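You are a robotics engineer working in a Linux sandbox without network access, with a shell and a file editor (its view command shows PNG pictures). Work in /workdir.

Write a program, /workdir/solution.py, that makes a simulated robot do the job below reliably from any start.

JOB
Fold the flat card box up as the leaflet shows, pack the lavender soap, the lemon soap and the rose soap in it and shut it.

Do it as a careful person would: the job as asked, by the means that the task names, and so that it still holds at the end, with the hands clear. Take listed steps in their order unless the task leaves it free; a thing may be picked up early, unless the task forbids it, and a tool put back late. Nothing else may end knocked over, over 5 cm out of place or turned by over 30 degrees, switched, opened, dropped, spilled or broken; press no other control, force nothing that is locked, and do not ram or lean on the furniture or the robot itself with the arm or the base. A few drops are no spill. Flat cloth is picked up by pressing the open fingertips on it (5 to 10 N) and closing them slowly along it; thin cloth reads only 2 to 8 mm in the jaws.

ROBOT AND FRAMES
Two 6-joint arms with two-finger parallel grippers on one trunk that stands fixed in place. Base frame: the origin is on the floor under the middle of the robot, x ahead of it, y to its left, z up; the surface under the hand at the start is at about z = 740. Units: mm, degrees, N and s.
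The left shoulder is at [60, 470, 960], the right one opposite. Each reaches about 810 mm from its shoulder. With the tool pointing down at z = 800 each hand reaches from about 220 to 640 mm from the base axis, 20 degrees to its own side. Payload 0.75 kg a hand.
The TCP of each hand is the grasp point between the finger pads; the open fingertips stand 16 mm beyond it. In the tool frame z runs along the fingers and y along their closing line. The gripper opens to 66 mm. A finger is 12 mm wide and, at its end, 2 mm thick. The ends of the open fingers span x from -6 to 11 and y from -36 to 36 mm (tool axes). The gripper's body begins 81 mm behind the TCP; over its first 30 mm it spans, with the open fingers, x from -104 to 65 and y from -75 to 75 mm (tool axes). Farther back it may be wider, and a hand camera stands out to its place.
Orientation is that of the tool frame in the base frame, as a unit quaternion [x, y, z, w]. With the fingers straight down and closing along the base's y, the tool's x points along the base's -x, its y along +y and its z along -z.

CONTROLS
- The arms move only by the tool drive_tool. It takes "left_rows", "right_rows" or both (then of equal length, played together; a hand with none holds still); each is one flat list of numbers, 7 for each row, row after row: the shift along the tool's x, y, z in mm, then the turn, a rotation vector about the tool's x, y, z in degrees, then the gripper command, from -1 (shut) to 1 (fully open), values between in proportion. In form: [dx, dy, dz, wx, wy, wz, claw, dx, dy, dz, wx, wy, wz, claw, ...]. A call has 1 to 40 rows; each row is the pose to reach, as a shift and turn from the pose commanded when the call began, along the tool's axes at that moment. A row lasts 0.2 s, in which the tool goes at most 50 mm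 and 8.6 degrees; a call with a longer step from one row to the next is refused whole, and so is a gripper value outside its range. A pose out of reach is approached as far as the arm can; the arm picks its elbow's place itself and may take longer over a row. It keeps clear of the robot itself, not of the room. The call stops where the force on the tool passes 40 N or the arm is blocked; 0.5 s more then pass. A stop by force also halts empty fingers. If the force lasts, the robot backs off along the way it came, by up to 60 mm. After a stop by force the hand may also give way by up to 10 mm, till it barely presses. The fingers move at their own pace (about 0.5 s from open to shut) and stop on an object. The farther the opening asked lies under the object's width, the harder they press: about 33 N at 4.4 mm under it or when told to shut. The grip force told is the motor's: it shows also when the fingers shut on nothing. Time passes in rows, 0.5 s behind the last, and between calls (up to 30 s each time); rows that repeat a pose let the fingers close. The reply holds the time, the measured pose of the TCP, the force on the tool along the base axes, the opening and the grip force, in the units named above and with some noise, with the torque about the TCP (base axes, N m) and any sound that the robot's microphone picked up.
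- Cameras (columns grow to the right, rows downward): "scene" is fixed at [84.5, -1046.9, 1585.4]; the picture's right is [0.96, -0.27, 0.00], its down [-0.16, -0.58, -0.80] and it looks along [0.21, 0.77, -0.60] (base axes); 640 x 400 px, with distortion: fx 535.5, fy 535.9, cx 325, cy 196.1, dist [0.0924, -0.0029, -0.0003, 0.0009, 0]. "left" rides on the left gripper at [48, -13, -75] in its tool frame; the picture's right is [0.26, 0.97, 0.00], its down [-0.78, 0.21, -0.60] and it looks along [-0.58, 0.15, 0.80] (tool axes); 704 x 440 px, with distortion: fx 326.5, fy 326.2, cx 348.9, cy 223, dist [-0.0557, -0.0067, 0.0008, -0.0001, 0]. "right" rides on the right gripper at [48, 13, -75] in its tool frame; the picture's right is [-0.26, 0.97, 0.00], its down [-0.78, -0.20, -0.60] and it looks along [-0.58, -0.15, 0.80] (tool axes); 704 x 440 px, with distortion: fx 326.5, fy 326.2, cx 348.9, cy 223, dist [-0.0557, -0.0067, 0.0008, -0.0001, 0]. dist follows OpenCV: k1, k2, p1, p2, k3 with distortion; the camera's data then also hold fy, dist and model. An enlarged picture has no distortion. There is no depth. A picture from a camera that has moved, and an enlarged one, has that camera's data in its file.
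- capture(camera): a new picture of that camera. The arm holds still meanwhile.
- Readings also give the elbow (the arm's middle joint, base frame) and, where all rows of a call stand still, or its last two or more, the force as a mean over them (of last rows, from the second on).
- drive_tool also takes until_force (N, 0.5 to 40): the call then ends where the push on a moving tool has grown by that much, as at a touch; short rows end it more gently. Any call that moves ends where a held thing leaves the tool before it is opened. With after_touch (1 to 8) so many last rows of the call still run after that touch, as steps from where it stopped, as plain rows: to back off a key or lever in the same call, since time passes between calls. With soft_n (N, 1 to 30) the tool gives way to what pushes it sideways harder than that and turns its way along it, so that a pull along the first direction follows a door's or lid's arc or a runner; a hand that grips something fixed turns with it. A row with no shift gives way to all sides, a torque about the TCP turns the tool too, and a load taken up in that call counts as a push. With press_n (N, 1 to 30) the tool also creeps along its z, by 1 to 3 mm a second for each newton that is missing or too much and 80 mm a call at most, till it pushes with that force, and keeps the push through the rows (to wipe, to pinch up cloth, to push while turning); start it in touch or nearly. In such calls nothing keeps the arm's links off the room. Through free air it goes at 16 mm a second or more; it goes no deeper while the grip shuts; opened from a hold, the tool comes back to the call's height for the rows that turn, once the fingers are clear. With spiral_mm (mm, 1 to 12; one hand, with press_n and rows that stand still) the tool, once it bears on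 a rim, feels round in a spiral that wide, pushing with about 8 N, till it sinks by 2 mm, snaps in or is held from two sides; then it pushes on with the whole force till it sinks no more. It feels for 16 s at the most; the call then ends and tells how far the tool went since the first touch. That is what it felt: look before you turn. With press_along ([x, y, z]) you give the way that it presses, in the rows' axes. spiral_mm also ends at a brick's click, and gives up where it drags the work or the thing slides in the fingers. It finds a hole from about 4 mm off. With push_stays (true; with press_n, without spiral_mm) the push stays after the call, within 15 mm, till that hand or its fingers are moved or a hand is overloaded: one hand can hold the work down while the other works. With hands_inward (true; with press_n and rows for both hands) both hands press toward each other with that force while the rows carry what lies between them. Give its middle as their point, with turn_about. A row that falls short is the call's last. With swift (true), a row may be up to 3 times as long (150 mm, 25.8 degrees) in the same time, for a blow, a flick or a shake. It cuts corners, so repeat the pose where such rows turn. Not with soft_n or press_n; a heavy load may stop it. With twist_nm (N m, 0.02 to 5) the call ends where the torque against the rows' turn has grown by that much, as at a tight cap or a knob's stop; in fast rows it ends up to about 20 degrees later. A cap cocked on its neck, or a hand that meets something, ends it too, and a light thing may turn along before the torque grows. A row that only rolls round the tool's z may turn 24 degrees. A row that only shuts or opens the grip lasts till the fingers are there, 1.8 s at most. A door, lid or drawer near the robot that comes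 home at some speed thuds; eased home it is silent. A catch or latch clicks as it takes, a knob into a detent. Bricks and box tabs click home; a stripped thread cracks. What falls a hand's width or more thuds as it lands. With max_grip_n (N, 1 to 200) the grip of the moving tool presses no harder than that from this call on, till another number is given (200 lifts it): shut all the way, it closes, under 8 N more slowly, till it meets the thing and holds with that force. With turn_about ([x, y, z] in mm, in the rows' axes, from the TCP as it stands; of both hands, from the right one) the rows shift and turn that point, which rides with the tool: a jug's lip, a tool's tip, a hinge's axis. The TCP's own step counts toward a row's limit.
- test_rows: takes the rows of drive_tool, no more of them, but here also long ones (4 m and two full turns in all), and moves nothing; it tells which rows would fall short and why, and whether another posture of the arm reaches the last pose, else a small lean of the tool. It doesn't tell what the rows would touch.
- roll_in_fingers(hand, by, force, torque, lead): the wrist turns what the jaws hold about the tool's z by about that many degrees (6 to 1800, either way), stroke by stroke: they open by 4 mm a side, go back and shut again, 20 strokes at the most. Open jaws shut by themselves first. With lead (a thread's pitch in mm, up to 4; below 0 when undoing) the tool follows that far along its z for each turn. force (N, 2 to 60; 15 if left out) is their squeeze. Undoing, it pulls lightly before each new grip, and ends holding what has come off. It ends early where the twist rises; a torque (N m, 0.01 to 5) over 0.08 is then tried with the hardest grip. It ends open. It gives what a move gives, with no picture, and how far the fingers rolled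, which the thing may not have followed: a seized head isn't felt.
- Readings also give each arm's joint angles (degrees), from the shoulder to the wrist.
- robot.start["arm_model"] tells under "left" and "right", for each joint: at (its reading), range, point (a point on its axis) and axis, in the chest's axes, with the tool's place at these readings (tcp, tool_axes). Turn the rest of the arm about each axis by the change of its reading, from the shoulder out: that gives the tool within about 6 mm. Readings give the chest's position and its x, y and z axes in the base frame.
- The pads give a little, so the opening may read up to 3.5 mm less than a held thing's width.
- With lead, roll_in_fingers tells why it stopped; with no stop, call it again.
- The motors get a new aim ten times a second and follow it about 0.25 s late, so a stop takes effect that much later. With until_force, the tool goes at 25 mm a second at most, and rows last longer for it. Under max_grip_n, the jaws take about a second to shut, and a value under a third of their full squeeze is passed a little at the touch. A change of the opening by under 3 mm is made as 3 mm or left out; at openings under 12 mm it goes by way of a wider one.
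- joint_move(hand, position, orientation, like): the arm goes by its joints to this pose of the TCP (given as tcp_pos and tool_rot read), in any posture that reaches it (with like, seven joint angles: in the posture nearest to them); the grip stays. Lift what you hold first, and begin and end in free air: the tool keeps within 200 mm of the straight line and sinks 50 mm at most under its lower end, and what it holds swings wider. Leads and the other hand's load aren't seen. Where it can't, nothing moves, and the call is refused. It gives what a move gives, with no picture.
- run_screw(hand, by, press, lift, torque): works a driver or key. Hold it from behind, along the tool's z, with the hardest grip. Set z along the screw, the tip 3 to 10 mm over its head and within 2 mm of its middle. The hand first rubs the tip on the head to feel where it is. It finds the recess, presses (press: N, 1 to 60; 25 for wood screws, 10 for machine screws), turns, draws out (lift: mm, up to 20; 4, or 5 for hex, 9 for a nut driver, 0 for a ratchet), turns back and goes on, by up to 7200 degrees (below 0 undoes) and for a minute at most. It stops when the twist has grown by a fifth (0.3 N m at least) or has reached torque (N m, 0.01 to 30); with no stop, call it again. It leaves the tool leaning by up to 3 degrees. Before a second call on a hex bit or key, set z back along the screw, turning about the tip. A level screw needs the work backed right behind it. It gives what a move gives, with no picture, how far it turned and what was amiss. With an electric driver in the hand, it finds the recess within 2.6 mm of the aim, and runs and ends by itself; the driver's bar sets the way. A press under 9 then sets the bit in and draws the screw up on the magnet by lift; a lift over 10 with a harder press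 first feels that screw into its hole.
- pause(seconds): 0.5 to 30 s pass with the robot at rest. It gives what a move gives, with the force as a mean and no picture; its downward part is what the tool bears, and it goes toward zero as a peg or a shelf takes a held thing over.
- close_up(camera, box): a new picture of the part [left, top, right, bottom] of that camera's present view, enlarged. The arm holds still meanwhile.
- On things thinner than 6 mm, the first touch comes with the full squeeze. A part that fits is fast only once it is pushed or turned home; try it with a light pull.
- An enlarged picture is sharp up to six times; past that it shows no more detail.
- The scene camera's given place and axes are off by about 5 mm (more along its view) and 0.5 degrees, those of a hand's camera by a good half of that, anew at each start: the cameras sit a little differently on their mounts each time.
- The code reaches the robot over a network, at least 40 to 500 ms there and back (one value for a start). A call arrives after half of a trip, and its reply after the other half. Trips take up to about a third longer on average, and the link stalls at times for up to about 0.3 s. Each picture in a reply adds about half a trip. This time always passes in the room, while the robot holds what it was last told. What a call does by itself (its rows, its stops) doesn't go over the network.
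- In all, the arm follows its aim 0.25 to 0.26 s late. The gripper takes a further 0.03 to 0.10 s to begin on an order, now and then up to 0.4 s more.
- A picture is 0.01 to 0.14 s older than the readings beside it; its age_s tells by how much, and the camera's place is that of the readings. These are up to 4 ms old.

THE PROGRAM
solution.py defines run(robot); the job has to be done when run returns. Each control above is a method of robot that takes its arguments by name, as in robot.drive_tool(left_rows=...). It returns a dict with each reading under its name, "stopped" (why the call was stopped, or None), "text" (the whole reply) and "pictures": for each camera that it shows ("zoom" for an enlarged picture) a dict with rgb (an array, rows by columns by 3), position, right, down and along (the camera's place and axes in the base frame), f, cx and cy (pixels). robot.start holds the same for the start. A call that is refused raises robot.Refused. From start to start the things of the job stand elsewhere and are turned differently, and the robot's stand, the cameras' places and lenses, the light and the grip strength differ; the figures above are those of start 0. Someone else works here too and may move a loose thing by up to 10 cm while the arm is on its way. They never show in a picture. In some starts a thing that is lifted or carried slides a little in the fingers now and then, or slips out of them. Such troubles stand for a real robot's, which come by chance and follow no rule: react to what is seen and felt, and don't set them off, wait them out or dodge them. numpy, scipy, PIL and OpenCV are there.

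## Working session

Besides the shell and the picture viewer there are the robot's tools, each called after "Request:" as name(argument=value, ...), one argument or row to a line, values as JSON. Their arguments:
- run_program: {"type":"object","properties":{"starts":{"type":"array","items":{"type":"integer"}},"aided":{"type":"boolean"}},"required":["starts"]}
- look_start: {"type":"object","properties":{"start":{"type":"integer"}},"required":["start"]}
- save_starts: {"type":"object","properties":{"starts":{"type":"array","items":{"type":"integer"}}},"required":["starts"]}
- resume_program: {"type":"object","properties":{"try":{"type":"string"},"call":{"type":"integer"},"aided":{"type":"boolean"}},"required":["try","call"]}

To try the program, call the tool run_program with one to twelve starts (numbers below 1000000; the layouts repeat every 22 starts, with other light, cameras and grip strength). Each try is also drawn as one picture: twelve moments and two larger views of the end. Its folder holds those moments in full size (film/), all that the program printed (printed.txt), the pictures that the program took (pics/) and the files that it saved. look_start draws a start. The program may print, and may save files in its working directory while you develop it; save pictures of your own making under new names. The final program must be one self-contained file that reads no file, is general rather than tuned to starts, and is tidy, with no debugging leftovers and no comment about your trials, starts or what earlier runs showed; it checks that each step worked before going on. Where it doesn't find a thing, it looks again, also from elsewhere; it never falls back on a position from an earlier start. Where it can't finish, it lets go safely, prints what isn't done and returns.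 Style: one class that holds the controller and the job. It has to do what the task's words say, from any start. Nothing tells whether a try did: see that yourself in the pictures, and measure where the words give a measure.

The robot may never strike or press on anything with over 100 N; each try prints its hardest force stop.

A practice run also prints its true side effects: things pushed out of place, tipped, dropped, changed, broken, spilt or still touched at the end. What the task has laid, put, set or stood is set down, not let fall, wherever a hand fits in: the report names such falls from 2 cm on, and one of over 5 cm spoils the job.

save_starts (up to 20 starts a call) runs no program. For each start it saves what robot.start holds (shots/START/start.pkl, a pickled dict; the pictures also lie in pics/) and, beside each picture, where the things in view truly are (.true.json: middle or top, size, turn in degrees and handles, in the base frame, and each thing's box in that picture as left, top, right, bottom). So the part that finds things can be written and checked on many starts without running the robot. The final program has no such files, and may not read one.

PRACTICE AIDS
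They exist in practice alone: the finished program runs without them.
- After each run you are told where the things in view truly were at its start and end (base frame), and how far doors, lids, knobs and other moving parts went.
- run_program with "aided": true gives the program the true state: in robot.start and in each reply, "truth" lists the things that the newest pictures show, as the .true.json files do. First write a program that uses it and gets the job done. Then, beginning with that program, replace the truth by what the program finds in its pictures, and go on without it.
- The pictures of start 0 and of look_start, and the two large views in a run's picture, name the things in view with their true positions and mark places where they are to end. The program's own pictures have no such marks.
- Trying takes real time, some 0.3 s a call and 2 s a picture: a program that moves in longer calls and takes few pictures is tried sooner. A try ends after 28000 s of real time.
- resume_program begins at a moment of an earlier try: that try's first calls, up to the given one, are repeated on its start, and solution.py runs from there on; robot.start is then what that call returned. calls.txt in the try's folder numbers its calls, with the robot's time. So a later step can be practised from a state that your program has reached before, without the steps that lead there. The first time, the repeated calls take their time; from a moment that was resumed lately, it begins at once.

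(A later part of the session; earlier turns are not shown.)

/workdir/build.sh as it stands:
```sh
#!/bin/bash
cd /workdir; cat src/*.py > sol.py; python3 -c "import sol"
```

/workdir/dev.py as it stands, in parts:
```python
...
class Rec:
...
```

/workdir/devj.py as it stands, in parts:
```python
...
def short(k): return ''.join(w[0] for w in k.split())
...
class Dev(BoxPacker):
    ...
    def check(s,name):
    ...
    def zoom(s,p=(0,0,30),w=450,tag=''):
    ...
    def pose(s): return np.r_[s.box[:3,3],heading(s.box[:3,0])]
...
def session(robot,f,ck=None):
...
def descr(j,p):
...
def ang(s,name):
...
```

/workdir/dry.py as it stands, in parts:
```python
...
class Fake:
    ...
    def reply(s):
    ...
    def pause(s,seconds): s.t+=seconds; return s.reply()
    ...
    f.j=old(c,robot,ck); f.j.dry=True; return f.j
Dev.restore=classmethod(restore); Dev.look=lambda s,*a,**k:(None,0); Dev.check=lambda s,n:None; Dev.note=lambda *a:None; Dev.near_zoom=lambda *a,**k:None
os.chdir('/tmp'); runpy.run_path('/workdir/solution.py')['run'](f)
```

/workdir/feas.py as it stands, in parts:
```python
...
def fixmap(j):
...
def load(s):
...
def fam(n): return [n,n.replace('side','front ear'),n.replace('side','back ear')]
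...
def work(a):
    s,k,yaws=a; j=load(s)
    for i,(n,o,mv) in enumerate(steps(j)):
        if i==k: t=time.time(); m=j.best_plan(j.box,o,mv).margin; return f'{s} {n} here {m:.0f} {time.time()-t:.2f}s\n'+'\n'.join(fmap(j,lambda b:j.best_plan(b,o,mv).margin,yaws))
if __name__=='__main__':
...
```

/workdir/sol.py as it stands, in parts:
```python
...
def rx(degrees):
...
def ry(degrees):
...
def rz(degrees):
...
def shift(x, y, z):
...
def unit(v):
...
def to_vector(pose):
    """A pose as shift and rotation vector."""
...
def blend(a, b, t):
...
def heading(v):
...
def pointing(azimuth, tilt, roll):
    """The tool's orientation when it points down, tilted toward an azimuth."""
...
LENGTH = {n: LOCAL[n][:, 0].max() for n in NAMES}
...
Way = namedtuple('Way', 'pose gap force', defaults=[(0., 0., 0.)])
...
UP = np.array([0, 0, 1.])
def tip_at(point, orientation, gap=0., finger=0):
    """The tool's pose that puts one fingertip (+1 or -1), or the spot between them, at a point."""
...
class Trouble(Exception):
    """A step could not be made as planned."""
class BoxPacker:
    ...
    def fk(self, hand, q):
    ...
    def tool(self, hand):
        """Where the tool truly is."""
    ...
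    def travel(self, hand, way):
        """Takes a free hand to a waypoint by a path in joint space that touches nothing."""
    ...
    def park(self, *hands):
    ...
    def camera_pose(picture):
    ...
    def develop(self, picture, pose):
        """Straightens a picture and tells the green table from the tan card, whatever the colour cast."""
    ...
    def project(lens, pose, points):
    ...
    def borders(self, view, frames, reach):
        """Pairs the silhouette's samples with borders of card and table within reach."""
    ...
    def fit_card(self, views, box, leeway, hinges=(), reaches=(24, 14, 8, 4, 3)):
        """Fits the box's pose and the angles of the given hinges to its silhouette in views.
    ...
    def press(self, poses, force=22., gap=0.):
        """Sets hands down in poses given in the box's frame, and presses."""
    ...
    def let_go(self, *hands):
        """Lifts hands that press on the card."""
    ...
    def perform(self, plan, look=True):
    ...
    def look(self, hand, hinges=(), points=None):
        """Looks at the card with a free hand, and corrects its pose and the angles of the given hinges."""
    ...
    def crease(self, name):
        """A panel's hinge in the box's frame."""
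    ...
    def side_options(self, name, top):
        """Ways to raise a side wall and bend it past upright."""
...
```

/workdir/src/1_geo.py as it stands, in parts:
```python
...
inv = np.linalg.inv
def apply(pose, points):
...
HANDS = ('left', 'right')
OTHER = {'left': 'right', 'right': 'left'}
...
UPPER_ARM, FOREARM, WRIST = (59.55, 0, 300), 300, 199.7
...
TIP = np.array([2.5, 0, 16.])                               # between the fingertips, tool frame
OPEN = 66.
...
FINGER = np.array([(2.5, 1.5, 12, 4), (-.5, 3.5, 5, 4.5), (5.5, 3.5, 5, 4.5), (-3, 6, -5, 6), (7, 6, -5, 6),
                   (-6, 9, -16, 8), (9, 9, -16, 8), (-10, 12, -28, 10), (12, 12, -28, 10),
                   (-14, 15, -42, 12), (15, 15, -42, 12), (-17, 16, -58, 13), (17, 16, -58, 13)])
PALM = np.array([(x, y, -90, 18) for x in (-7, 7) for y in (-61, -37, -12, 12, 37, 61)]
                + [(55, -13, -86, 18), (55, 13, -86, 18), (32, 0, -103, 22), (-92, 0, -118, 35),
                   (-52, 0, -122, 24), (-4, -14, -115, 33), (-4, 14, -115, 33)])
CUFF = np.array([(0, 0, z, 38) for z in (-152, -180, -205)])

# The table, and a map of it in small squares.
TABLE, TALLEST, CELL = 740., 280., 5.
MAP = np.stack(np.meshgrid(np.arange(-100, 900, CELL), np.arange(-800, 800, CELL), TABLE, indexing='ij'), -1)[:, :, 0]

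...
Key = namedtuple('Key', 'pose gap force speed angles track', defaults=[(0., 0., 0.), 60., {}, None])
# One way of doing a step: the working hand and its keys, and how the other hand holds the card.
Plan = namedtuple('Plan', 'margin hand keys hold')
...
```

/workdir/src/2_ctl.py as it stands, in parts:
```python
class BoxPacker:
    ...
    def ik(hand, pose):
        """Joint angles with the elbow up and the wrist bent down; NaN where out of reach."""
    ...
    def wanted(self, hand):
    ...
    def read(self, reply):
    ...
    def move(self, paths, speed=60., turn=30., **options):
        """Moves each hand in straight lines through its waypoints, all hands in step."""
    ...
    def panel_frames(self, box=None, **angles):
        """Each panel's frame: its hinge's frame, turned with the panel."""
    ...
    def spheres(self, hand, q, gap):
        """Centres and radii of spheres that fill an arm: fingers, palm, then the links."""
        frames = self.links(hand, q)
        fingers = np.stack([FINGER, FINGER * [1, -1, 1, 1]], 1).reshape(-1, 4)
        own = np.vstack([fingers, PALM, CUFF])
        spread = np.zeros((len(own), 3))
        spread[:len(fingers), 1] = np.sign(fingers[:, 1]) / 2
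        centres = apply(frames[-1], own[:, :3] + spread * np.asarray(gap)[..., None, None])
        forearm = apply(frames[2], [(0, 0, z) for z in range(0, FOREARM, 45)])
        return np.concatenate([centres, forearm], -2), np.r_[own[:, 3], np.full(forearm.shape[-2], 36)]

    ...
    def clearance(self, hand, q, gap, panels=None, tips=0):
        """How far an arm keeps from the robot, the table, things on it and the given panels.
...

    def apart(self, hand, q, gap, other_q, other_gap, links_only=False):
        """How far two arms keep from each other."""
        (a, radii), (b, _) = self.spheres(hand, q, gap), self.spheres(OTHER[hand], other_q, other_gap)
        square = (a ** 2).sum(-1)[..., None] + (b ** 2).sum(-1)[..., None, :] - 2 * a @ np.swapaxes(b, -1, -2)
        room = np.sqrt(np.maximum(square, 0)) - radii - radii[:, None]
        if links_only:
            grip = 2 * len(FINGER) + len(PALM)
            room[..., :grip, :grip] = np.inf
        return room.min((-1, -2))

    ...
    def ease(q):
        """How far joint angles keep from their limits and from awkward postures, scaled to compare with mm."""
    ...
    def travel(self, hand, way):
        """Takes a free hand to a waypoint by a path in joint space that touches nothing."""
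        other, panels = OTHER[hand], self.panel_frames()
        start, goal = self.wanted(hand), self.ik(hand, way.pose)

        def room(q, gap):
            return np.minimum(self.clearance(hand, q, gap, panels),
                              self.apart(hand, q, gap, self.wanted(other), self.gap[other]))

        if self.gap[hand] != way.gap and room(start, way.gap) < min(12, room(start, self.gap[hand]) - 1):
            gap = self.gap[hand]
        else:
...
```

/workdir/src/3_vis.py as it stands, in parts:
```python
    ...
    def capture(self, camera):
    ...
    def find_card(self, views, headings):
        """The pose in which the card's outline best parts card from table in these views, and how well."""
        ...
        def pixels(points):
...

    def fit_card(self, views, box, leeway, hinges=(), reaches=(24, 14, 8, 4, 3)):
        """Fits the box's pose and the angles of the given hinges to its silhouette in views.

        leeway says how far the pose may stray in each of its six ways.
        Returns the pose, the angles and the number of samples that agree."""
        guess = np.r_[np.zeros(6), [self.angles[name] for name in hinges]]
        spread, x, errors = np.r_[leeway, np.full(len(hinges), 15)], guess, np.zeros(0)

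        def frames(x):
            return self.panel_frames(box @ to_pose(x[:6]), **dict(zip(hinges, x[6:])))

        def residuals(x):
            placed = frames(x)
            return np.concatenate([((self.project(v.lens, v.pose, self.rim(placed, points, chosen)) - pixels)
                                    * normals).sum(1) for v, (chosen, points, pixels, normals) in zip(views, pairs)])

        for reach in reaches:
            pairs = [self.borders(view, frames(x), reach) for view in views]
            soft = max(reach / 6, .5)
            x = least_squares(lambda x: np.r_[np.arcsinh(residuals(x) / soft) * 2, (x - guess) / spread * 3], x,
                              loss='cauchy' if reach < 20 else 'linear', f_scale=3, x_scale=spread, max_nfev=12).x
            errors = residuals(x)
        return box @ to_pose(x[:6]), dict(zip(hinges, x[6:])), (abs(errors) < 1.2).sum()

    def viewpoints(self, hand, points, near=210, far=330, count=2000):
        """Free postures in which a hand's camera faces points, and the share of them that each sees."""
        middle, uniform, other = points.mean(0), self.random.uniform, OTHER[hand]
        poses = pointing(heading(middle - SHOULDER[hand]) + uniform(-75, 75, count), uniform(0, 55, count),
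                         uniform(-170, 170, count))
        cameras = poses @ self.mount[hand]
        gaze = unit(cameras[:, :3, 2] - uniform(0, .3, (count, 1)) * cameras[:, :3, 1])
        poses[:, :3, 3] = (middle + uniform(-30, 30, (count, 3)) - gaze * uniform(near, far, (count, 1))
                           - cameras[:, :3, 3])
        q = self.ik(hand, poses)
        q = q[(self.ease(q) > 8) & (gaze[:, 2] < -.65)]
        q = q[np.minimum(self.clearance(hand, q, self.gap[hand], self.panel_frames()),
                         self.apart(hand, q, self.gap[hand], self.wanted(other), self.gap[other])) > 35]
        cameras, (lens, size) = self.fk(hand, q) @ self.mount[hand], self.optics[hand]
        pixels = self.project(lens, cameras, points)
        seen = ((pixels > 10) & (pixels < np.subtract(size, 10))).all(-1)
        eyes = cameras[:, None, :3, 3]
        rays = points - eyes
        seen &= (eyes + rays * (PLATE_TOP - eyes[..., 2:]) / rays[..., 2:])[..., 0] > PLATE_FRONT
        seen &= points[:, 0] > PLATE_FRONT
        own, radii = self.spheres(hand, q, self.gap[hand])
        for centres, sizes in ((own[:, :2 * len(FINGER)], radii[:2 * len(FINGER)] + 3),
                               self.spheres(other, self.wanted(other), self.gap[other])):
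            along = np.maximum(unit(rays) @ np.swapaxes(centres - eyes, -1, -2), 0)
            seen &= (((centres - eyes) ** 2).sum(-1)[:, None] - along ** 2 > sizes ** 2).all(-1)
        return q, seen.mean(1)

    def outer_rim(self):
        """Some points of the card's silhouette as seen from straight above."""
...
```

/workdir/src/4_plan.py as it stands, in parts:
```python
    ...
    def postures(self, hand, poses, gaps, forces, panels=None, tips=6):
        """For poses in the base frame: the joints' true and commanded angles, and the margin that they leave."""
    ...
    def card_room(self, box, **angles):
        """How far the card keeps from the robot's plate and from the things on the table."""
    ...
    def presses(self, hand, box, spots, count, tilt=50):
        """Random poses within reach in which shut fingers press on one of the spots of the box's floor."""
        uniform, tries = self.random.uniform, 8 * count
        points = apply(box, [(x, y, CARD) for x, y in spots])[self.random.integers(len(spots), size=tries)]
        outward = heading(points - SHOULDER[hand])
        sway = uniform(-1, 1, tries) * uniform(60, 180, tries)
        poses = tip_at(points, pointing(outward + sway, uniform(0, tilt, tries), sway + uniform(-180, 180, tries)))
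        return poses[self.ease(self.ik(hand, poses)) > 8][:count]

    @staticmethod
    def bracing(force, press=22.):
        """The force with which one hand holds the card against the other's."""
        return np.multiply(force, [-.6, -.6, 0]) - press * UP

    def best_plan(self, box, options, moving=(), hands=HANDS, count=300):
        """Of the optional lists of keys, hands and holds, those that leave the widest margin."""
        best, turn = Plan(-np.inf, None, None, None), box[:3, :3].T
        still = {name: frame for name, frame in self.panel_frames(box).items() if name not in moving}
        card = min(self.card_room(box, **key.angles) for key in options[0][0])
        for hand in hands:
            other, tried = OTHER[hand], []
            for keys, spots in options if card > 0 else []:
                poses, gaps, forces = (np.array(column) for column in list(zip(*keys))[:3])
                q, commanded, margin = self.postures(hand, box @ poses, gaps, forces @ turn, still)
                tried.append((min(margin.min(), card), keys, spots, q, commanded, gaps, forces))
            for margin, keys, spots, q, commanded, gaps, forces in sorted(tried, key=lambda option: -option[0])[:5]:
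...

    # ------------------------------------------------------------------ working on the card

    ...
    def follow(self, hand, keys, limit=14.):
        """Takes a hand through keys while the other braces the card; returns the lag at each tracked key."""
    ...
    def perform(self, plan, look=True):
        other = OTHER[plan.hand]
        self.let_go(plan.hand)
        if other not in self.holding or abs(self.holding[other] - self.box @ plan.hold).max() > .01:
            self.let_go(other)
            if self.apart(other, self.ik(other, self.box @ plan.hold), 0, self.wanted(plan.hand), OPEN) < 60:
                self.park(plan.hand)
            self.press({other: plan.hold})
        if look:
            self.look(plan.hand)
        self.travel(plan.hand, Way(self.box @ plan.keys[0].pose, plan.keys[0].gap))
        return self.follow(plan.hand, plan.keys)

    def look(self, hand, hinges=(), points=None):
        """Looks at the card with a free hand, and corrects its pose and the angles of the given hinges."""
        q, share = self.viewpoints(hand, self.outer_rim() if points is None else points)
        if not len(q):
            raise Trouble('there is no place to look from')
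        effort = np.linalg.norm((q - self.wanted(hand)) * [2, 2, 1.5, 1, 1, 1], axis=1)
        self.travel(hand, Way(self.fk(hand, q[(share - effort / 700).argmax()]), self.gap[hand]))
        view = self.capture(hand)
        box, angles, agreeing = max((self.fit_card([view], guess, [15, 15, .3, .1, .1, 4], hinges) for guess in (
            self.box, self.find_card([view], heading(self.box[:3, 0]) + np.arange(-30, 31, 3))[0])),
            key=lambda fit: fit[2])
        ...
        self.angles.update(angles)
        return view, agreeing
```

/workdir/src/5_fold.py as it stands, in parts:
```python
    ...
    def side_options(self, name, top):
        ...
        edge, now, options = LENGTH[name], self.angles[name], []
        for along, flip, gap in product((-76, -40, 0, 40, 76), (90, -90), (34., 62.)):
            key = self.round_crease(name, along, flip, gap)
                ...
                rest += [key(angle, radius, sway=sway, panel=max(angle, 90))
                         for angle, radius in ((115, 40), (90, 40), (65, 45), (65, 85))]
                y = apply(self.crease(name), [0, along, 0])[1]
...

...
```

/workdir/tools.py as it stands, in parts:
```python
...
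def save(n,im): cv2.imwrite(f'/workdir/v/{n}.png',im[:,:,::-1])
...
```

```bash
cd /workdir; export OMP_NUM_THREADS=1 OPENBLAS_NUM_THREADS=1; python3 - <<'E'
s=open('src/4_plan.py').read()
a=s.index('    def best_plan(self'); b=s.index('    # ------------------------------------------------------------------ working on the card')
s=s[:a]+'''    def holds(self, hand, box, spots, keys, moving):
        """Poses in which a hand may hold the card down during keys: poses, margins, true and commanded spheres."""
        poses = self.presses(hand, box, spots, 400)
        if box is self.box and hand in self.holding and min(np.linalg.norm(
                apply(inv(box) @ self.holding[hand], TIP)[:2] - spots, axis=1)) < 22:
            poses = np.concatenate([[self.holding[hand]], poses])
        force = box[:3, :3] @ self.bracing(max((key.force for key in keys), key=np.linalg.norm))
        q, commanded, margin = self.postures(hand, poses, 0, force, self.panel_frames(box), 10)
        for key in keys[::3]:
            panels = {name: frame for name, frame in self.panel_frames(box, **key.angles).items() if name in moving}
            good = margin > 0
            margin[good] = np.minimum(margin[good], self.clearance(hand, q[good], 0, panels, 10))
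        good = margin > 0
        return (inv(box) @ poses[good], margin[good], self.spheres(hand, q[good], 0)[0],
                self.spheres(hand, commanded[good], OPEN)[0])

    def best_plan(self, box, step, enough=10.):
        """The first way of doing a step that leaves enough margin, or else the widest."""
        best, options = Plan(0., None, None, None), step.options
        card = min(self.card_room(box, **key.angles) for key in options[0][0][::2])
        still = {name: frame for name, frame in self.panel_frames(box).items() if name not in step.moving}
        poses, gaps, forces = (np.array([[key[i] for key in keys] for keys, _ in options]) for i in range(3))
        for hand in sorted(HANDS, key=lambda hand: hand in self.holding) if card > 0 else ():
            reached = np.flatnonzero(self.ease(self.ik(hand, box @ poses)).min(1) > best.margin)
            q, commanded, margins = self.postures(hand, box @ poses[reached], gaps[reached],
                                                  forces[reached] @ box[:3, :3].T, still)
            margins, known = np.minimum(margins.min(1), min(card, enough)), {}
            for i in np.argsort(-margins, kind='stable')[:40]:
                keys, spots = options[reached[i]]
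                if margins[i] <= best.margin:
                    break
                if str(spots) not in known:
                    known[str(spots)] = self.holds(OTHER[hand], box, spots, keys, step.moving)
                holds, room, true, pressed = known[str(spots)]
                own, forced = self.spheres(hand, q[i], gaps[reached[i]])[0], self.spheres(hand, commanded[i], OPEN)[0]
                live = np.arange(len(holds))
                room = np.minimum(room, margins[i])
                for k in np.roll(range(len(keys)), 6)[::2]:
                    room[live] = np.min([room[live], self.between(true[live], own[k]) - 6,
                                         self.between(pressed[live], forced[k], links_only=True)], axis=0)
                    live = live[room[live] > best.margin]
                if len(live):
                    pick = live[room[live].argmax()]
                    best = Plan(room[pick], hand, keys, holds[pick])
            if best.margin >= enough:
                break
        return best

'''+s[b:]
open('src/4_plan.py','w').write(s)
s=open('src/2_ctl.py').read()
a=s.index('    def apart(self'); b=s.index('    @staticmethod\n    def ease')
s=s[:a]+'''    @staticmethod
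    def between(a, b, links_only=False):
        """The room between the spheres of two arms."""
        a, b = a.astype(np.float32), b.astype(np.float32)
        square = (a ** 2).sum(-1)[..., None] + (b ** 2).sum(-1)[..., None, :] - 2 * a @ np.swapaxes(b, -1, -2)
        room = np.sqrt(np.maximum(square, 0)) - (RADII + RADII[:, None]).astype(np.float32)
        if links_only:
            room[..., :len(FINGERS) + len(PALM), :len(FINGERS) + len(PALM)] = np.inf
        return room.min((-1, -2))

    def apart(self, hand, q, gap):
        """How far an arm keeps from the other one."""
        other = OTHER[hand]
        return self.between(self.spheres(hand, q, gap)[0], self.spheres(other, self.wanted(other), self.gap[other])[0])

'''+s[b:]
s=s.replace('''        fingers = np.stack([FINGER, FINGER * [1, -1, 1, 1]], 1).reshape(-1, 4)
        own = np.vstack([fingers, PALM, CUFF])
        spread = np.zeros((len(own), 3))
        spread[:len(fingers), 1] = np.sign(fingers[:, 1]) / 2
''','''        own = np.vstack([FINGERS, PALM, CUFF])
        spread = np.zeros((len(own), 3))
        spread[:len(FINGERS), 1] = np.sign(FINGERS[:, 1]) / 2
''').replace('''        forearm = apply(frames[2], [(0, 0, z) for z in range(0, FOREARM, 45)])
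        return np.concatenate([centres, forearm], -2), np.r_[own[:, 3], np.full(forearm.shape[-2], 36)]''','''        return np.concatenate([centres, apply(frames[2], SLEEVE[:, :3])], -2), RADII''')
s=s.replace('''            return np.minimum(self.clearance(hand, q, gap, panels),
                              self.apart(hand, q, gap, self.wanted(other), self.gap[other]))''','''            return np.minimum(self.clearance(hand, q, gap, panels), self.apart(hand, q, gap))''').replace("        other, panels = OTHER[hand], self.panel_frames()\n        start, goal = self.wanted(hand), self.ik(hand, way.pose)","        panels, start, goal = self.panel_frames(), self.wanted(hand), self.ik(hand, way.pose)")
open('src/2_ctl.py','w').write(s)
s=open('src/3_vis.py').read()
s=s.replace("self.apart(hand, q, self.gap[hand], self.wanted(other), self.gap[other])","self.apart(hand, q, self.gap[hand])").replace("2 * len(FINGER)","len(FINGERS)")
open('src/3_vis.py','w').write(s)
s=open('src/1_geo.py').read()
s=s.replace("CUFF = np.array([(0, 0, z, 38) for z in (-152, -180, -205)])\n","""CUFF = np.array([(0, 0, z, 38) for z in (-152, -180, -205)])
FINGERS = np.stack([FINGER, FINGER * [1, -1, 1, 1]], 1).reshape(-1, 4)
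SLEEVE = np.array([(0, 0, z, 36) for z in range(0, FOREARM, 45)])      # in the forearm's frame
RADII = np.vstack([FINGERS, PALM, CUFF, SLEEVE])[:, 3]
""").replace("# One way of doing a step:","""# A step: its optional lists of keys, each with the spots to hold the floor at, and the panels that move.
Step = namedtuple('Step', 'options moving')
# One way of doing a step:""")
open('src/1_geo.py','w').write(s)
s=open('src/4_plan.py').read()
s=s.replace("self.apart(other, self.ik(other, self.box @ plan.hold), 0, self.wanted(plan.hand), OPEN) < 60","self.apart(other, self.ik(other, self.box @ plan.hold), OPEN) < 60")
open('src/4_plan.py','w').write(s)
s=open('feas.py').read()
s=s.replace("j.best_plan(j.box,o,mv)","j.best_plan(j.box,Step(o,mv))").replace("j.best_plan(b,o,mv)","j.best_plan(b,Step(o,mv))").replace("if m<0","if m<=0")
open('feas.py','w').write(s)
E
./build.sh; time python3 feas.py 6 0,1,2,5
```

```text
6 side+ here 6 0.12s
 380 # # # # 9 | # # # # 9 | # # # # # | # # # # #
 360 # # # 9 9 | # # # 9 9 | # # # # 9 | # # # # #
 340 # # 9 9 9 | # # # 9 9 | # # # 9 9 | # # 9 9 9
 320 # 9 9 9 9 | # # 9 9 9 | # # 9 9 9 | # # 9 9 9
 300 # 9 9 9 9 | # 9 9 9 9 | # # 9 9 9 | # # # 9 9
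 280 # # 8 9 9 | # 9 9 9 9 | # # # 9 9 | # # # # 3
 260 # # # # # | # # 9 9 9 | # # # # 8 | # # # # #
6 side- here 0 0.10s
 380 # # # # . | # # # # . | # # # # # | # # # # #
 360 # # # . . | # # # 2 . | # # # # . | # # # # #
 340 # # . . . | # # # 5 . | # # # . . | # # . . .
 320 # 7 6 . . | # # 1 1 . | # # . . . | # # . . .
 300 # 8 7 3 . | # . . . . | # # . . . | # # # . .
 280 # # . . . | # . . . . | # # # . . | # # # # .
 260 # # # # # | # # . . . | # # # # . | # # # # #
6 front ear+ here 6 0.11s
 380 # # # # . | # # # # . | # # # # # | # # # # #
 360 # # # . . | # # # 5 . | # # # # 4 | # # # # #
 340 # # 8 . . | # # # 9 0 | # # # 9 9 | # # 6 7 5
 320 # 9 9 2 . | # # 9 9 9 | # # 9 9 6 | # # 9 7 9
 300 # 9 9 5 7 | # 9 9 9 6 | # 9 9 9 9 | # # # 2 1
 280 # # 8 9 7 | 9 8 9 9 9 | # # 7 5 9 | # # # 9 .
 260 # # # # # | 7 8 9 7 9 | # # # 2 . | # # # # .
6 back ear- here 0 0.05s
 380 # # # # . | # # # # . | # # # # # | # # # # #
 360 # # # . . | # # # . . | # # # # . | # # # # #
 340 # # . . . | # # # . . | # # # 0 . | # # 8 1 5
 320 # . . . . | # # . . . | # # . . . | # # 9 4 .
 300 # . . . . | # . . . . | # . . . . | # # # 0 0
 280 # # . . . | . . . . . | # # . . . | # # # . .
 260 # # # # # | . . . . . | # # # . . | # # # # .
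real	0m16.237s
user	0m29.793s
sys	0m1.444s
```

```bash
cd /workdir; export OMP_NUM_THREADS=1 OPENBLAS_NUM_THREADS=1; cat > src/6_move.py <<'E'

    # ------------------------------------------------------------------ moving the box

    def wall_grips(self):
        """Poses, in the box's frame, in which the jaws take an upright wall from above."""
        return np.array([tip_at(apply(self.crease(name) @ ry(-self.angles[name]), [25, along, 0]),
                                self.crease(name) @ ry(90 - self.angles[name]) @ rx(sway) @ pointing(180, 0, flip))
                         for sway, along, flip, name in product((0, -18, 18, -36, 36), (0, -35, 35, -60, 60), (90, -90),
                                                                ('side+', 'side-'))
                         if abs(self.angles[name] - 90) < 20])

    def way_to(self, goal):
        """A hand and its pose on the card that can take the box to a goal: by a wall, or else by pressing."""
        boxes, best = [blend(self.box, goal, t) for t in np.linspace(0, 1, 5)], (3., None, None)
        if min(map(self.card_room, boxes[1:])) < min(5, self.card_room(self.box)):
            return None
        grips = self.wall_grips()
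        for hand in HANDS:
            poses = grips if len(grips) else inv(self.box) @ self.presses(hand, self.box, [(0, 0)], 200, tilt=20)
            if len(poses):
                margin = np.min([self.postures(hand, box @ poses, 36 * bool(len(grips)), np.zeros(3),
                                               self.panel_frames(box), 14)[2] for box in boxes], axis=0).clip(max=10)
                best = max(best, (margin.max(), hand, poses[margin.argmax()]), key=lambda way: way[0])
        return best[1:] if best[1] else None

    def carry(self, hand, grip, goal):
        """Takes the box to a new place by one of its walls."""
        above = shift(0, 0, 50)
        self.travel(hand, Way(above @ self.box @ grip, 36))
        self.move({hand: [Way(self.box @ grip, 36), Way(self.box @ grip, 0)]})
        self.move({hand: [Way(shift(0, 0, 2) @ blend(self.box, goal, t) @ grip, 0) for t in np.linspace(0, 1, 5)]
                   + [Way(goal @ grip, 0)]}, speed=70, turn=15)
        self.box = goal
        self.move({hand: [Way(goal @ grip, 30), Way(above @ goal @ grip, 30)]}, speed=40)

    def slide(self, hand, hold, goal, force=12.):
        """Pushes the flat blank to a new place with the fingertips pressed on it."""
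        self.press({hand: hold}, force)
        start, pull = apply(self.tool(hand), TIP), np.zeros(3)
        wanted = goal[:3, 3] - self.box[:3, 3]
        for attempt in range(4):
            lag = (start + wanted - apply(self.tool(hand), TIP)) * [1, 1, 0]
            if np.linalg.norm(lag) < 4:
                break
            pull += .3 * force * unit(lag) if attempt == 0 else .15 * lag.clip(-12, 12)
            self.move({hand: [Way(goal @ hold, 0, pull - force * UP)]}, speed=40)
        self.box = shift(*(apply(self.tool(hand), TIP) - start)[:2], 0) @ self.box
        self.let_go()

    def places(self):
        """Poses that the box might be given, those that suit both arms first."""
        now = heading(self.box[:3, 0])
        turns = now + np.arange(-48, 49, 12) if len(self.wall_grips()) else [now]
        found = np.array(list(product(range(250, 470, 15), range(-240, 121, 20), turns)), float)
        effort = (np.linalg.norm((found - [350, -20, 0]) * [1, 1, 2.5], axis=1)
                  + np.linalg.norm((found - [*self.box[:2, 3], now]) * [1, 1, 2.5], axis=1) / 2)
        return (shift(x, y, self.box[2, 3]) @ rz(turn) for x, y, turn in found[effort.argsort()])

    def arrange(self, step):
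        """Plans a step, and first moves the box if the step cannot be done where it lies."""
        for _ in range(3):
            plan = self.best_plan(self.box, step)
            if plan.margin > 3:
                return plan
            found, tried = [], 0
            for goal in self.places():
                if self.card_room(goal) > 12:
                    margin, tried = self.best_plan(goal, step).margin, tried + 1
                    if margin > 4 and (way := self.way_to(goal)):
                        found.append((margin, goal, way))
                    if found and found[-1][0] >= 10 or len(found) > 12 or tried > 400:
                        break
            if not found:
                break
            _, goal, (hand, pose) = max(found, key=lambda option: option[0])
            self.let_go()
            self.park(OTHER[hand])
            (self.carry if len(self.wall_grips()) else self.slide)(hand, pose, goal)
            self.look(hand)
        raise Trouble('there is no place for the box where the hands can work on it')
E
./build.sh
cat >> devj.py <<'E'
def truth(s,tag='',p=(0,0,30),w=520):
    t=s.zoom(p,w,tag); print('   model',s.pose(),{short(k)+k[-1]:round(v) for k,v in s.angles.items() if abs(v)>.9},'t',s.reply['time_s']); return t
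Dev.truth=truth
E
cat > solution.py <<'E'
import sys; sys.path.insert(0,'/workdir')
from feas import *
def job(j):
    fixmap(j); j.holding={}
    for n in ('side+','side-'):
        p=j.arrange(Step(j.side_options(n,140),fam(n))); descr(j,p); j.perform(p); j.angles[n]=90
        print(j.look(p.hand,[n])[1]); j.truth(); j.check(n)
def run(robot): session(robot,job,'027_start1/cal')
E
sed -i 's/Dev.look=lambda s,\*a,\*\*k:(None,0)/Dev.look=lambda s,*a,**k:(None,0); Dev.zoom=lambda *a,**k:{}/' dry.py; time python3 dry.py
```

```text
plan 10.0 right hold [-40. -76.   3.] tilt 38 q [ 29.9  28.2 114.2   9.1  39.6 -22.2] [ 66.2  57.   64.6  40.8  32.3 -83.1]
0
   model [ 336.5 -127.2  742.5  -45. ] {'s+': 90} t 34.6
plan 9.4 left hold [ 0. 76.  3.] tilt 38 q [ 63.   44.5  80.9  -2.4  48.9 -70.5] [ 38.3  40.  102.6  71.3  30.6  26.8]
0
   model [ 336.5 -127.2  742.5  -45. ] {'s+': 90, 's-': 90} t 78.8
end t 78.8 real 1
real	0m2.162s
user	0m1.954s
sys	0m0.190s
```

```bash
cd /workdir; export OMP_NUM_THREADS=1 OPENBLAS_NUM_THREADS=1; sed -i 's/product((-76, -40, 0, 40, 76), (90, -90), (34., 62.))/product((0, -40, 40, -76, 76), (90, -90), (34., 62.))/' src/5_fold.py
python3 - <<'E'
s=open('src/4_plan.py').read()
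s=s.replace("""        return poses[self.ease(self.ik(hand, poses)) > 8][:count]
""","""        poses = poses[self.ease(self.ik(hand, poses)) > 8][:count]
        return poses[poses[:, 2, 2].argsort()]
""").replace("Random poses within reach in which shut fingers press on one of the spots of the box's floor.","Random poses within reach, the steepest first, in which shut fingers press on spots of the box's floor.")
open('src/4_plan.py','w').write(s)
E
./build.sh; python3 dry.py
```

```text
plan 10.0 right hold [-40.   0.   3.] tilt 38 q [ 32.5  37.6  95.    7.8  49.  -17.7] [ 59.5  51.3  76.6  48.7  28.  -92.5]
0
   model [ 336.5 -127.2  742.5  -45. ] {'s+': 90} t 35.0
plan 9.4 left hold [ 0. 40.  3.] tilt 38 q [ 66.3  46.2  77.4  -2.8  50.9 113. ] [ 37.6  36.2 111.5  79.1  29.9  16.7]
0
   model [ 336.5 -127.2  742.5  -45. ] {'s+': 90, 's-': 90} t 79.2
end t 79.2 real 1
```

Request:
resume_program(
  try="027_start1",
  call=43,
  aided=true,
)

```text
start 1: the program ran to its end; ended at 268 s after 54 calls; force stops 0; side effects: soap box is still touched; picture: runs/037_start1/film.png
truly, at the start (base frame, mm): flat card box middle [339.0, -127.0, 741.0], turned 135.0 degrees; lavender soap middle [496.0, 158.0, 761.0], turned -131.0 degrees; flat card box inside top [338.0, -129.0, 743.0], turned 135.0 degrees; lemon soap middle [553.0, 102.0, 761.0], turned -136.0 degrees; rose soap middle [610.0, 46.0, 761.0], turned -130.0 degrees; flat card box left side middle [421.0, -209.0, 741.0], turned to 0.0 degrees (shut 90.0, open 0.0); flat card box left back ear middle [336.0, -294.0, 741.0], turned to 0.0 degrees (shut 90.0, open 0.0); flat card box left front ear middle [507.0, -123.0, 741.0], turned to -0.0 degrees (shut 90.0, open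 0.0); flat card box back wall middle [254.0, -213.0, 741.0], turned to -0.0 degrees (shut 90.0, open 0.0); flat card box right front ear middle [344.0, 41.0, 741.0], turned to -0.0 degrees (shut 90.0, open 0.0); flat card box front wall middle [425.0, -42.0, 741.0], turned to -0.0 degrees (shut 90.0, open 0.0); card box leaflet middle [556.0, -477.0, 873.0], turned -126.0 degrees; flat card box left lid wing middle [245.0, -372.0, 741.0], turned to 0.0 degrees (shut 90.0, open 0.0); flat card box wall top middle [444.0, -23.0, 741.0], turned to -0.0 degrees (shut 90.0, open 0.0); flat card box inner wall middle [463.0, -4.0, 741.0], turned to 0.0 degrees (shut 90.0, open 0.0); flat card box right side middle [257.0, -46.0, 741.0], turned to 0.0 degrees (shut 90.0, open 0.0)
truly, at the end (base frame, mm): flat card box middle [339.0, -129.0, 741.0], turned 135.0 degrees; lavender soap middle [496.0, 158.0, 761.0], turned -131.0 degrees; flat card box inside top [338.0, -130.0, 743.0], turned 135.0 degrees; lemon soap middle [553.0, 102.0, 761.0], turned -136.0 degrees; rose soap middle [610.0, 46.0, 761.0], turned -130.0 degrees; flat card box left side middle [408.0, -198.0, 765.0], turned to 74.8 degrees (shut 90.0, open 0.0); flat card box left front ear middle [495.0, -112.0, 765.0], turned to -0.4 degrees (shut 90.0, open 0.0); flat card box front wall middle [425.0, -43.0, 742.0], turned to 0.0 degrees (shut 90.0, open 0.0); flat card box wall top middle [444.0, -24.0, 742.0], turned to -0.0 degrees (shut 90.0, open 0.0); flat card box inner wall middle [463.0, -5.0, 742.0], turned to -0.0 degrees (shut 90.0, open 0.0); flat card box left back ear middle [323.0, -283.0, 765.0], turned to -0.4 degrees (shut 90.0, open 0.0); flat card box back wall middle [254.0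, -214.0, 741.0], turned to 0.1 degrees (shut 90.0, open 0.0); flat card box right side middle [258.0, -47.0, 741.0], turned to 0.0 degrees (shut 90.0, open 0.0); flat card box right front ear middle [344.0, 40.0, 742.0], turned to 0.1 degrees (shut 90.0, open 0.0); flat card box right back ear middle [173.0, -132.0, 742.0], turned to 0.1 degrees (shut 90.0, open 0.0); flat card box lid middle [172.0, -295.0, 742.0], turned to -0.0 degrees (shut 90.0, open 0.0)
truly, parts that move: flat card box left side turns from 90 (shut) to 0 (open) degrees: 0 at the start, 0 to 138.7 on the way, 74.8 at the end; flat card box left back ear turns from 90 (shut) to 0 (open) degrees: 0 at the start, -7.6 to 0 on the way, -0.4 at the end; flat card box left front ear turns from 90 (shut) to 0 (open) degrees: -0 at the start, -7.7 to -0 on the way, -0.4 at the end; flat card box back wall turns from 90 (shut) to 0 (open) degrees: -0 at the start, -0 to 0.1 on the way, 0.1 at the end; flat card box right front ear turns from 90 (shut) to 0 (open) degrees: -0 at the start, -0 to 0.1 on the way, 0.1 at the end; flat card box front wall turns from 90 (shut) to 0 (open) degrees: -0 at the start, -0 to -0 on the way, 0 at the end; flat card box left lid wing turns from 90 (shut) to 0 (open) degrees: 0 at the start, 0 to 0 on the way, -0 at the end; flat card box wall top turns from 90 (shut) to 0 (open) degrees: -0 at the start, -0 to -0 on the way, -0 at the end
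0.6 F [ 8.8 10.9 -4.3] hold [-36.2  -2.7   5.9]
    {'side+': 78} err [1.8 0.4 2.4] extra -0.2 F [ 7.7  8.4 -1.6] hold [-36.2  -2.6   5.9]
    {'side+': 99} err [-3.2  0.6  2. ] extra -1.0 F [ 6.4  9.4 -4. ] hold [-36.3  -2.6   5.9]
    {'side+': 119} err [-5.   0.3 -0.2] extra -2.4 F [2.3 1.6 5.5] hold [-36.2  -2.7   5.9]
    {'side+': 140} err [-0.   0.8  2.4] extra -1.6 F [ 3.7  1.1 10.7] hold [-36.3  -2.5   5.9]
    {'side+': 140} err [-1.1  0.8  1.4] extra -1.4 F [2.7 3.1 9.8] hold [-36.2  -2.6   5.8]
    {'side+': 90} err [0.9 0.3 0.2] extra -1.4 F [-0.4 -0.6 -5.4] hold [-36.1  -2.7   5.8]
87
  truth  [339.0, -128.0, 741.0] 135.0 0 {'ls': 75}
   model [ 340.7 -131.5  742.5  -46.5] {'s+': 91} t 183.6
checkpoint side+ call 68 t 183.6
plan 5.0 left hold [40. 40.  3.] tilt 19 q [ 65.6  47.1  75.5  -2.5  51.7 110.6] [ 37.7  36.9  98.7  26.8  38.3 156.2]
    {'side-': 0} err [ 1.1 -0.7  1.8] extra 0.0 F [-10.    3.6   3. ] hold [39.5 45.6  3.6]
    {'side-': 0} err [ 0.8 -1.1  2.2] extra 0.0 F [-7.9  1.9  7.4] hold [39.5 45.6  3.6]
    {'side-': 0} err [18.7 14.6  5.6] extra 0.0 F [-5.8  2.6  0.4] hold [39.3 45.7  3.6]
    {'side-': 26} err [21.5 11.7 11.3] extra 0.0 F [ 1.  -1.  -5.3] hold [39.3 45.6  3.6]
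    {'side-': 26} err [ 0.3  0.5 -1.1] extra 0.0 F [11.8 -4.1 -6.1] hold [39.3 45.6  3.6]
    {'side-': 13} err [ 0.7  1.2 -0.3] extra 0.0 F [0.8 0.8 3.4] hold [39.3 45.6  3.6]
    {'side-': 0} err [-0.5  0.8  2.1] extra 0.0 F [-10.    4.2   9.7] hold [39.3 45.6  3.6]
    {'side-': 14} err [21.  12.  11.1] extra -3.5 F [ 0.5 -0.5 -5.6] hold [39.1 45.6  3.6]
    {'side-': 32} err [11.5 11.7  2.6] extra -3.5 F [ 0.7  0.4 -3.2] hold [39.1 45.6  3.5]
    {'side-': 55} err [ 4.   9.5 -3.1] extra -3.5 F [-12.2   3.5   1.9] hold [39.1 45.7  3.6]
    {'side-': 78} err [2.7 5.4 1.5] extra -3.5 F [-9.9  1.9  2.9] hold [39.  45.6  3.7]
    {'side-': 99} err [3.  2.9 2.5] extra -3.5 F [-13.5   2.5   2.8] hold [39.1 45.6  3.7]
    {'side-': 119} err [1.5 3.5 0.3] extra -3.5 F [-14.4   3.5   1.6] hold [39.1 45.6  3.5]
    {'side-': 140} err [ 0.1  3.1 -1.5] extra -3.5 F [-15.8   1.7   2.3] hold [39.1 45.6  3.5]
    {'side-': 140} err [ 0.4  3.1 -1.3] extra -3.5 F [-16.3   2.4   1.9] hold [39.1 45.6  3.5]
    {'side-': 90} err [-0.5  1.4 -2. ] extra -3.5 F [11.3 -1.6 -3.9] hold [39.1 45.6  3.6]
67
  truth  [339.0, -129.0, 741.0] 135.0 0 {'ls': 75}
   model [ 343.5 -133.1  742.5  -45.2] {'s+': 91, 's-': 90} t 265.9
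checkpoint side- call 97 t 265.9
end t 265.9 real 358
```

```bash
cd /workdir; ls runs/037_start1 runs/037_start1/pics | head -40; cat dev.py | head -40; head -c 600 $(ls runs/037_start1/pics/*right.json | tail -1)
```

```text
runs/037_start1:
calls.txt
film
film.png
log.pkl
pics
printed.txt
side+.pkl
side-.pkl
solution.py

runs/037_start1/pics:
067_right.json
067_right.png
090_right.json
090_right.png
091_zoom.json
091_zoom.png
102_left.json
102_left.png
125_left.json
125_left.png
126_zoom.json
126_zoom.png
import pickle, numpy as np
class Rec:
    """Logs every call and reply (without pixels)."""
    def __init__(s, robot):
        s.r=robot; s.log=[('start',{},s.strip(robot.start))]; s.start=robot.start; s.Refused=robot.Refused
    def strip(s,r):
        d={k:v for k,v in r.items() if k!='pictures'}
        d['pictures']={c:{k:v for k,v in p.items() if k!='rgb'} for c,p in (r.get('pictures') or {}).items()}
        return d
    def __getattr__(s,n):
        f=getattr(s.r,n)
        def g(**k):
            r=f(**k); s.log.append((n,k,s.strip(r))); return r
        return g
    def save(s): pickle.dump(s.log,open('log.pkl','wb'))
{"position": [350.9, -293.0, 1067.9], "right": [-0.5988, -0.7858, -0.1546], "down": [-0.7609, 0.4978, 0.4162], "along": [-0.2501, 0.3669, -0.896], "f": 326.5, "cx": 348.9, "cy": 223.0, "fy": 326.2, "dist": [-0.0557, -0.0067, 0.0008, -0.0001, 0], "model": "radial", "age_s": 0.103}
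```

```bash
cd /workdir; cat > ov.py <<'E'
from feas import *
import json,glob
from PIL import Image
def getview(j,f):
    p=json.load(open(f[:-4]+'.json')); p['rgb']=np.array(Image.open(f).convert('RGB')); h=f[:-4].split('_')[-1]
    if h not in HANDS: return j.develop(p,j.camera_pose(p))
    q=j.ik(h,j.camera_pose(p)@inv(j.mount0[h])); return j.develop(p,j.fk(h,q+j.offset[h])@j.mount[h])
def draw(j,v,box,im=None,col=(255,0,0),**ang):
    im=v.rgb.clip(0,255).astype(np.uint8).copy() if im is None else im
    for n,f in j.panel_frames(box,**ang).items():
        cv2.polylines(im,[np.round(j.project(v.lens,v.pose,apply(f,LOCAL[n]))*16).astype(np.int32)],True,col,1,cv2.LINE_AA,4)
    return im
def masks(v):
    im=np.zeros(v.rgb.shape,np.uint8); im[v.table]=(0,140,0); im[v.card]=(220,170,90); return im
def out(ims,cols=2,scale=1):
    ims=ims+[ims[0]*0]*(-len(ims)%cols); im=np.vstack([np.hstack(ims[i:i+cols]) for i in range(0,len(ims),cols)]); Image.fromarray(cv2.resize(im,None,fx=scale,fy=scale,interpolation=cv2.INTER_AREA)).save('/workdir/v/s.png')
E
cat > /tmp/t.py <<'E'
import sys; sys.path.insert(0,'/workdir')
from ov import *
j=load(1); b=shift(0,-1.5,0)@j.box; ims=[]
for f,a in (('067_right',0),('090_right',75),('102_left',75)):
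    v=getview(j,f'runs/037_start1/pics/{f}.png'); j.angles['side+']=a; im=draw(j,v,b); m=masks(v)
    ch,pts,px,nr=j.borders(v,j.panel_frames(b),6)
    for p in px: cv2.circle(m,tuple(np.round(p).astype(int)),2,(255,0,255),-1)
    ims+=[im,m]; r=j.fit_card([v],b,[15,15,.3,.1,.1,4],['side+']); print(to_vector(inv(b)@r[0]),r[1:])
out(ims,2,.9)
E
python3 /tmp/t.py
```

```text
[-2.3  1.4  0.4  0.2 -0.1  0. ] ({'side+': np.float64(0.5677394549507858)}, np.int64(167))
[-1.6  1.2  0.1  0.   0.  -0. ] ({'side+': np.float64(75.02868847195143)}, np.int64(153))
[ 0.3  0.2 -0.   0.   0.  -0.1] ({'side+': np.float64(77.3032394379588)}, np.int64(123))
```

View /workdir/v/s.png

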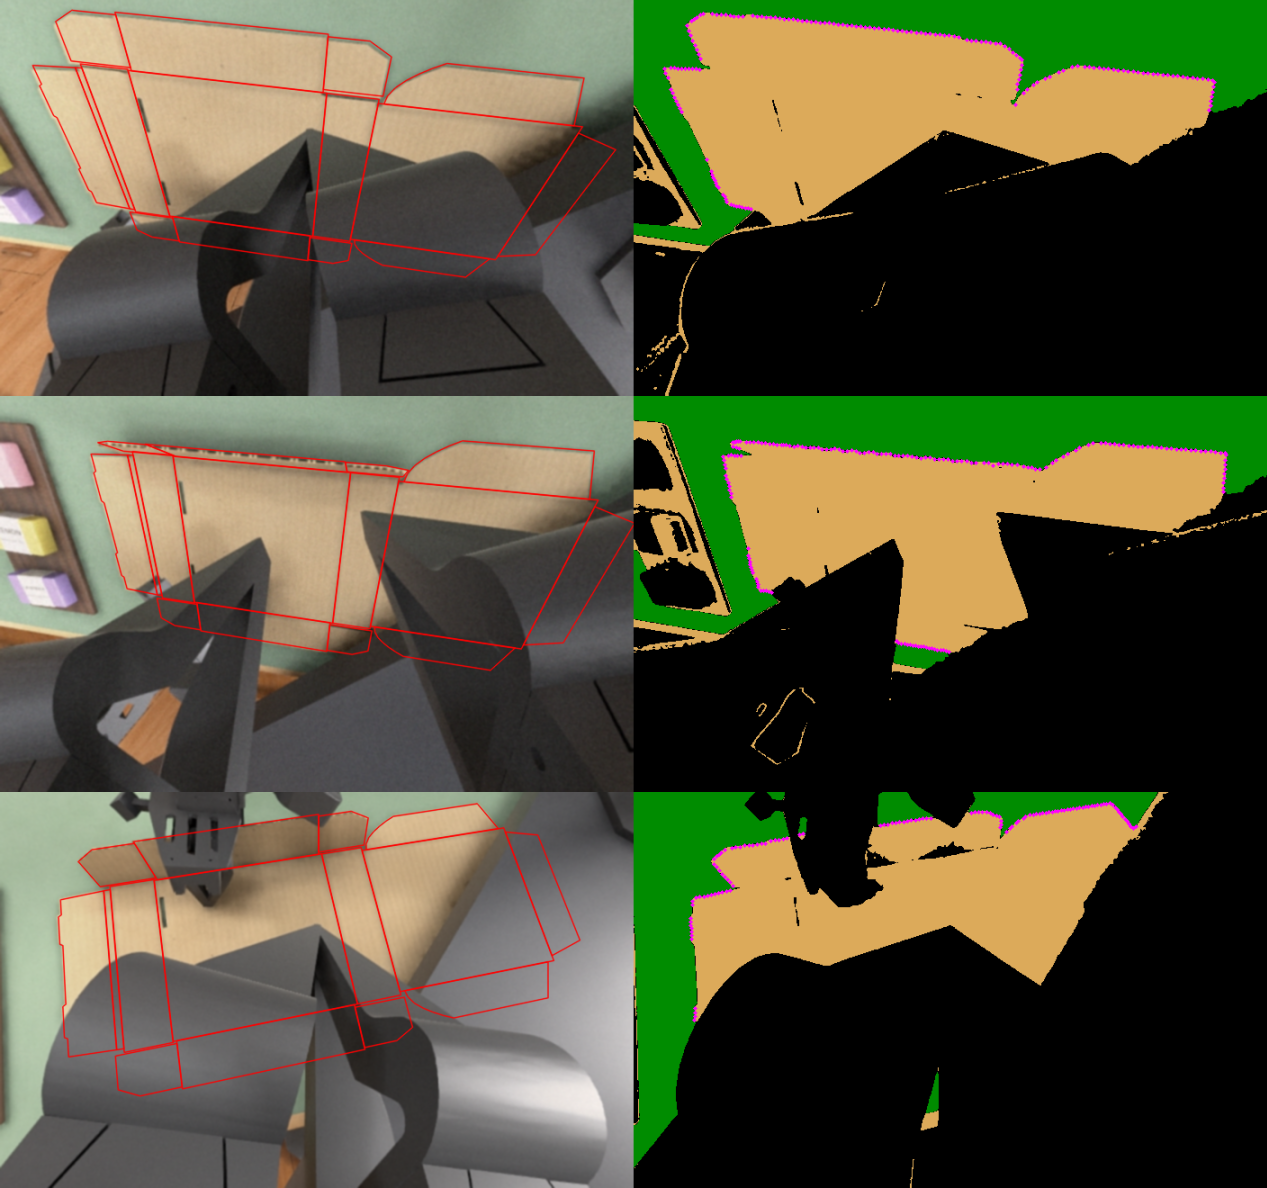

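```bash
cd /workdir; export OMP_NUM_THREADS=1 OPENBLAS_NUM_THREADS=1; python3 - <<'E'
s=open('src/4_plan.py').read()
a=s.index('    def look(self')
s=s[:a]+'''    def view_from(self, hand, points, judge=None, **limits):
        """Takes a free hand to where its camera sees points well, and takes a picture."""
        q, share = self.viewpoints(hand, points, **limits)
        if not len(q):
            raise Trouble('there is no place to look from')
        merit = share - np.linalg.norm((q - self.wanted(hand)) * [2, 2, 1.5, 1, 1, 1], axis=1) / 1200
        if judge:
            merit += judge((self.fk(hand, q) @ self.mount[hand])[:, :3, 3])
        self.travel(hand, Way(self.fk(hand, q[merit.argmax()]), OPEN))
        return self.capture(hand)

    def locate(self, view, hinge=None):
        """Corrects the box's pose, and one hinge's angle, from a view; returns the number of samples that agree."""
        leeway, guesses = [15, 15, .3, .1, .1, 4], [{}]
        if hinge:
            guesses = [{hinge: max(0, self.angles[hinge] + more)} for more in (0, -10, 10, -20, -32, -48, -70, -180)]
        fits = [self.fit_card([view], self.box, leeway, guess, (10, 6, 4, 3)) for guess in guesses]
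        self.angles.update(max(fits, key=lambda fit: fit[2])[1])
        found = self.find_card([view], heading(self.box[:3, 0]) + np.arange(-30, 31, 3))[0]
        fits += [self.fit_card([view], box, leeway, {hinge: self.angles[hinge]} if hinge else {})
                 for box in (self.box, found)]
        box, angles, agreeing = max(fits, key=lambda fit: fit[2])
        self.box = shift(*box[:2, 3], self.box[2, 3]) @ rz(heading(box[:3, 0]))
        self.angles.update(angles)
        return agreeing

    def look(self, hand, hinge=None):
        """Looks at the card with a free hand; a wall is seen from within, so that its edge stands against the table."""
        def from_within(eyes):
            local = apply(inv(self.panel_frames()[hinge]), eyes) - [LENGTH[hinge], 0, 0]
            return -np.maximum(abs(heading(local[:, ::2]) - 28) - 14, 0) / 40

        return self.locate(self.view_from(hand, self.outer_rim(), hinge and from_within), hinge)
'''
open('src/4_plan.py','w').write(s)
s=open('src/3_vis.py').read()
s=s.replace('''    def fit_card(self, views, box, leeway, hinges=(), reaches=(24, 14, 8, 4, 3)):
        """Fits the box's pose and the angles of the given hinges to its silhouette in views.
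''','''    def fit_card(self, views, box, leeway, hinges=(), reaches=(24, 14, 8, 4, 3)):
        """Fits the box's pose and the hinges whose angles are given to its silhouette in views.
''').replace("[self.angles[name] for name in hinges]]","[hinges[name] for name in hinges]]")
s=s.replace('''        q = q[np.minimum(self.clearance(hand, q, self.gap[hand], self.panel_frames()),
                         self.apart(hand, q, self.gap[hand])) > 35]''','''        q = q[np.minimum(self.clearance(hand, q, OPEN, self.panel_frames()), self.apart(hand, q, OPEN)) > 35]''')
s=s.replace('''        own, radii = self.spheres(hand, q, self.gap[hand])
        for centres, sizes in ((own[:, :len(FINGERS)], radii[:len(FINGERS)] + 3),''','''        seen &= (pixels[..., 1] < .62 * size[1]) | (abs(pixels[..., 0] / size[0] - .5) < .1)
        own, radii = self.spheres(hand, q, OPEN)
        for centres, sizes in ((own[:, :len(FINGERS)], radii[:len(FINGERS)] + 3),''')
open('src/3_vis.py','w').write(s)
s=open('src/5_fold.py').read()
s=s.replace("for angle, radius in ((115, 40), (90, 40), (65, 45), (65, 85))]","for angle, radius in ((135, 40), (110, 40), (85, 40), (60, 45), (60, 85))]")
open('src/5_fold.py','w').write(s)
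E
./build.sh; cat > /tmp/t.py <<'E'
import sys; sys.path.insert(0,'/workdir')
from ov import *
j=load(1); b=shift(0,-1.5,0)@j.box; ims=[]
for f,n,a in (('090_right','side+',75),('102_left','side+',75),('125_left','side-',75)):
    v=getview(j,f'runs/037_start1/pics/{f}.png'); j.angles['side+']=a; j.angles[n]=90; j.box=b@shift(3,-3,0); t=time.time(); print(j.locate(v,n),j.pose(),j.angles[n],time.time()-t)
E
python3 /tmp/t.py
cat > solution.py <<'E'
import sys; sys.path.insert(0,'/workdir')
from feas import *
def job(j):
    j.box=shift(336.5,-128.5,742.5)@rz(-45); j.angles['side+']=75; note=Dev.note; Dev.note=lambda *a:None
    n='side+'
    for top,wait in ((140,10),(152,0),(164,0)):
        p=j.arrange(Step(j.side_options(n,top),fam(n))); k=len(p.keys)-5; j.perform(p._replace(keys=p.keys[:k]),look=False); print(top,j.ang(n))
        if wait: j.robot.pause(seconds=wait)
        j.follow(p.hand,p.keys[k:]); print('rest',j.ang(n)); j.angles[n]=85
    print(j.look(p.hand,n)); j.truth()
    n='side-'; Dev.note=note
    p=j.arrange(Step(j.side_options(n,162),fam(n))); descr(j,p); j.perform(p); j.angles[n]=90
    print(j.look(p.hand,n)); j.truth(); j.check(n)
def run(robot): session(robot,job,'037_start1/side+')
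E
python3 dry.py
```

```text
153 [ 336.2 -126.7  742.5  -45. ] 75.02915619294302 1.1247296333312988
123 [ 336.9 -128.8  742.5  -45.1] 77.31629253723193 1.0907931327819824
97 [ 338.6 -127.5  742.5  -45.4] 0.4169268690350257 1.1861662864685059
140 (None, None)
rest (None, None)
152 (None, None)
rest (None, None)
164 (None, None)
rest (None, None)
(None, 0)
   model [ 336.5 -128.5  742.5  -45. ] {'s+': 85} t 70.4
plan 8.0 left hold [20. 76.  3.] tilt 33 q [ 62.5  44.4  81.1  -2.4  48.9 109. ] [36.4 40.7 97.6 53.9 35.1 55.4]
(None, 0)
   model [ 336.5 -128.5  742.5  -45. ] {'s+': 85, 's-': 90} t 115.2
end t 115.2 real 2
```

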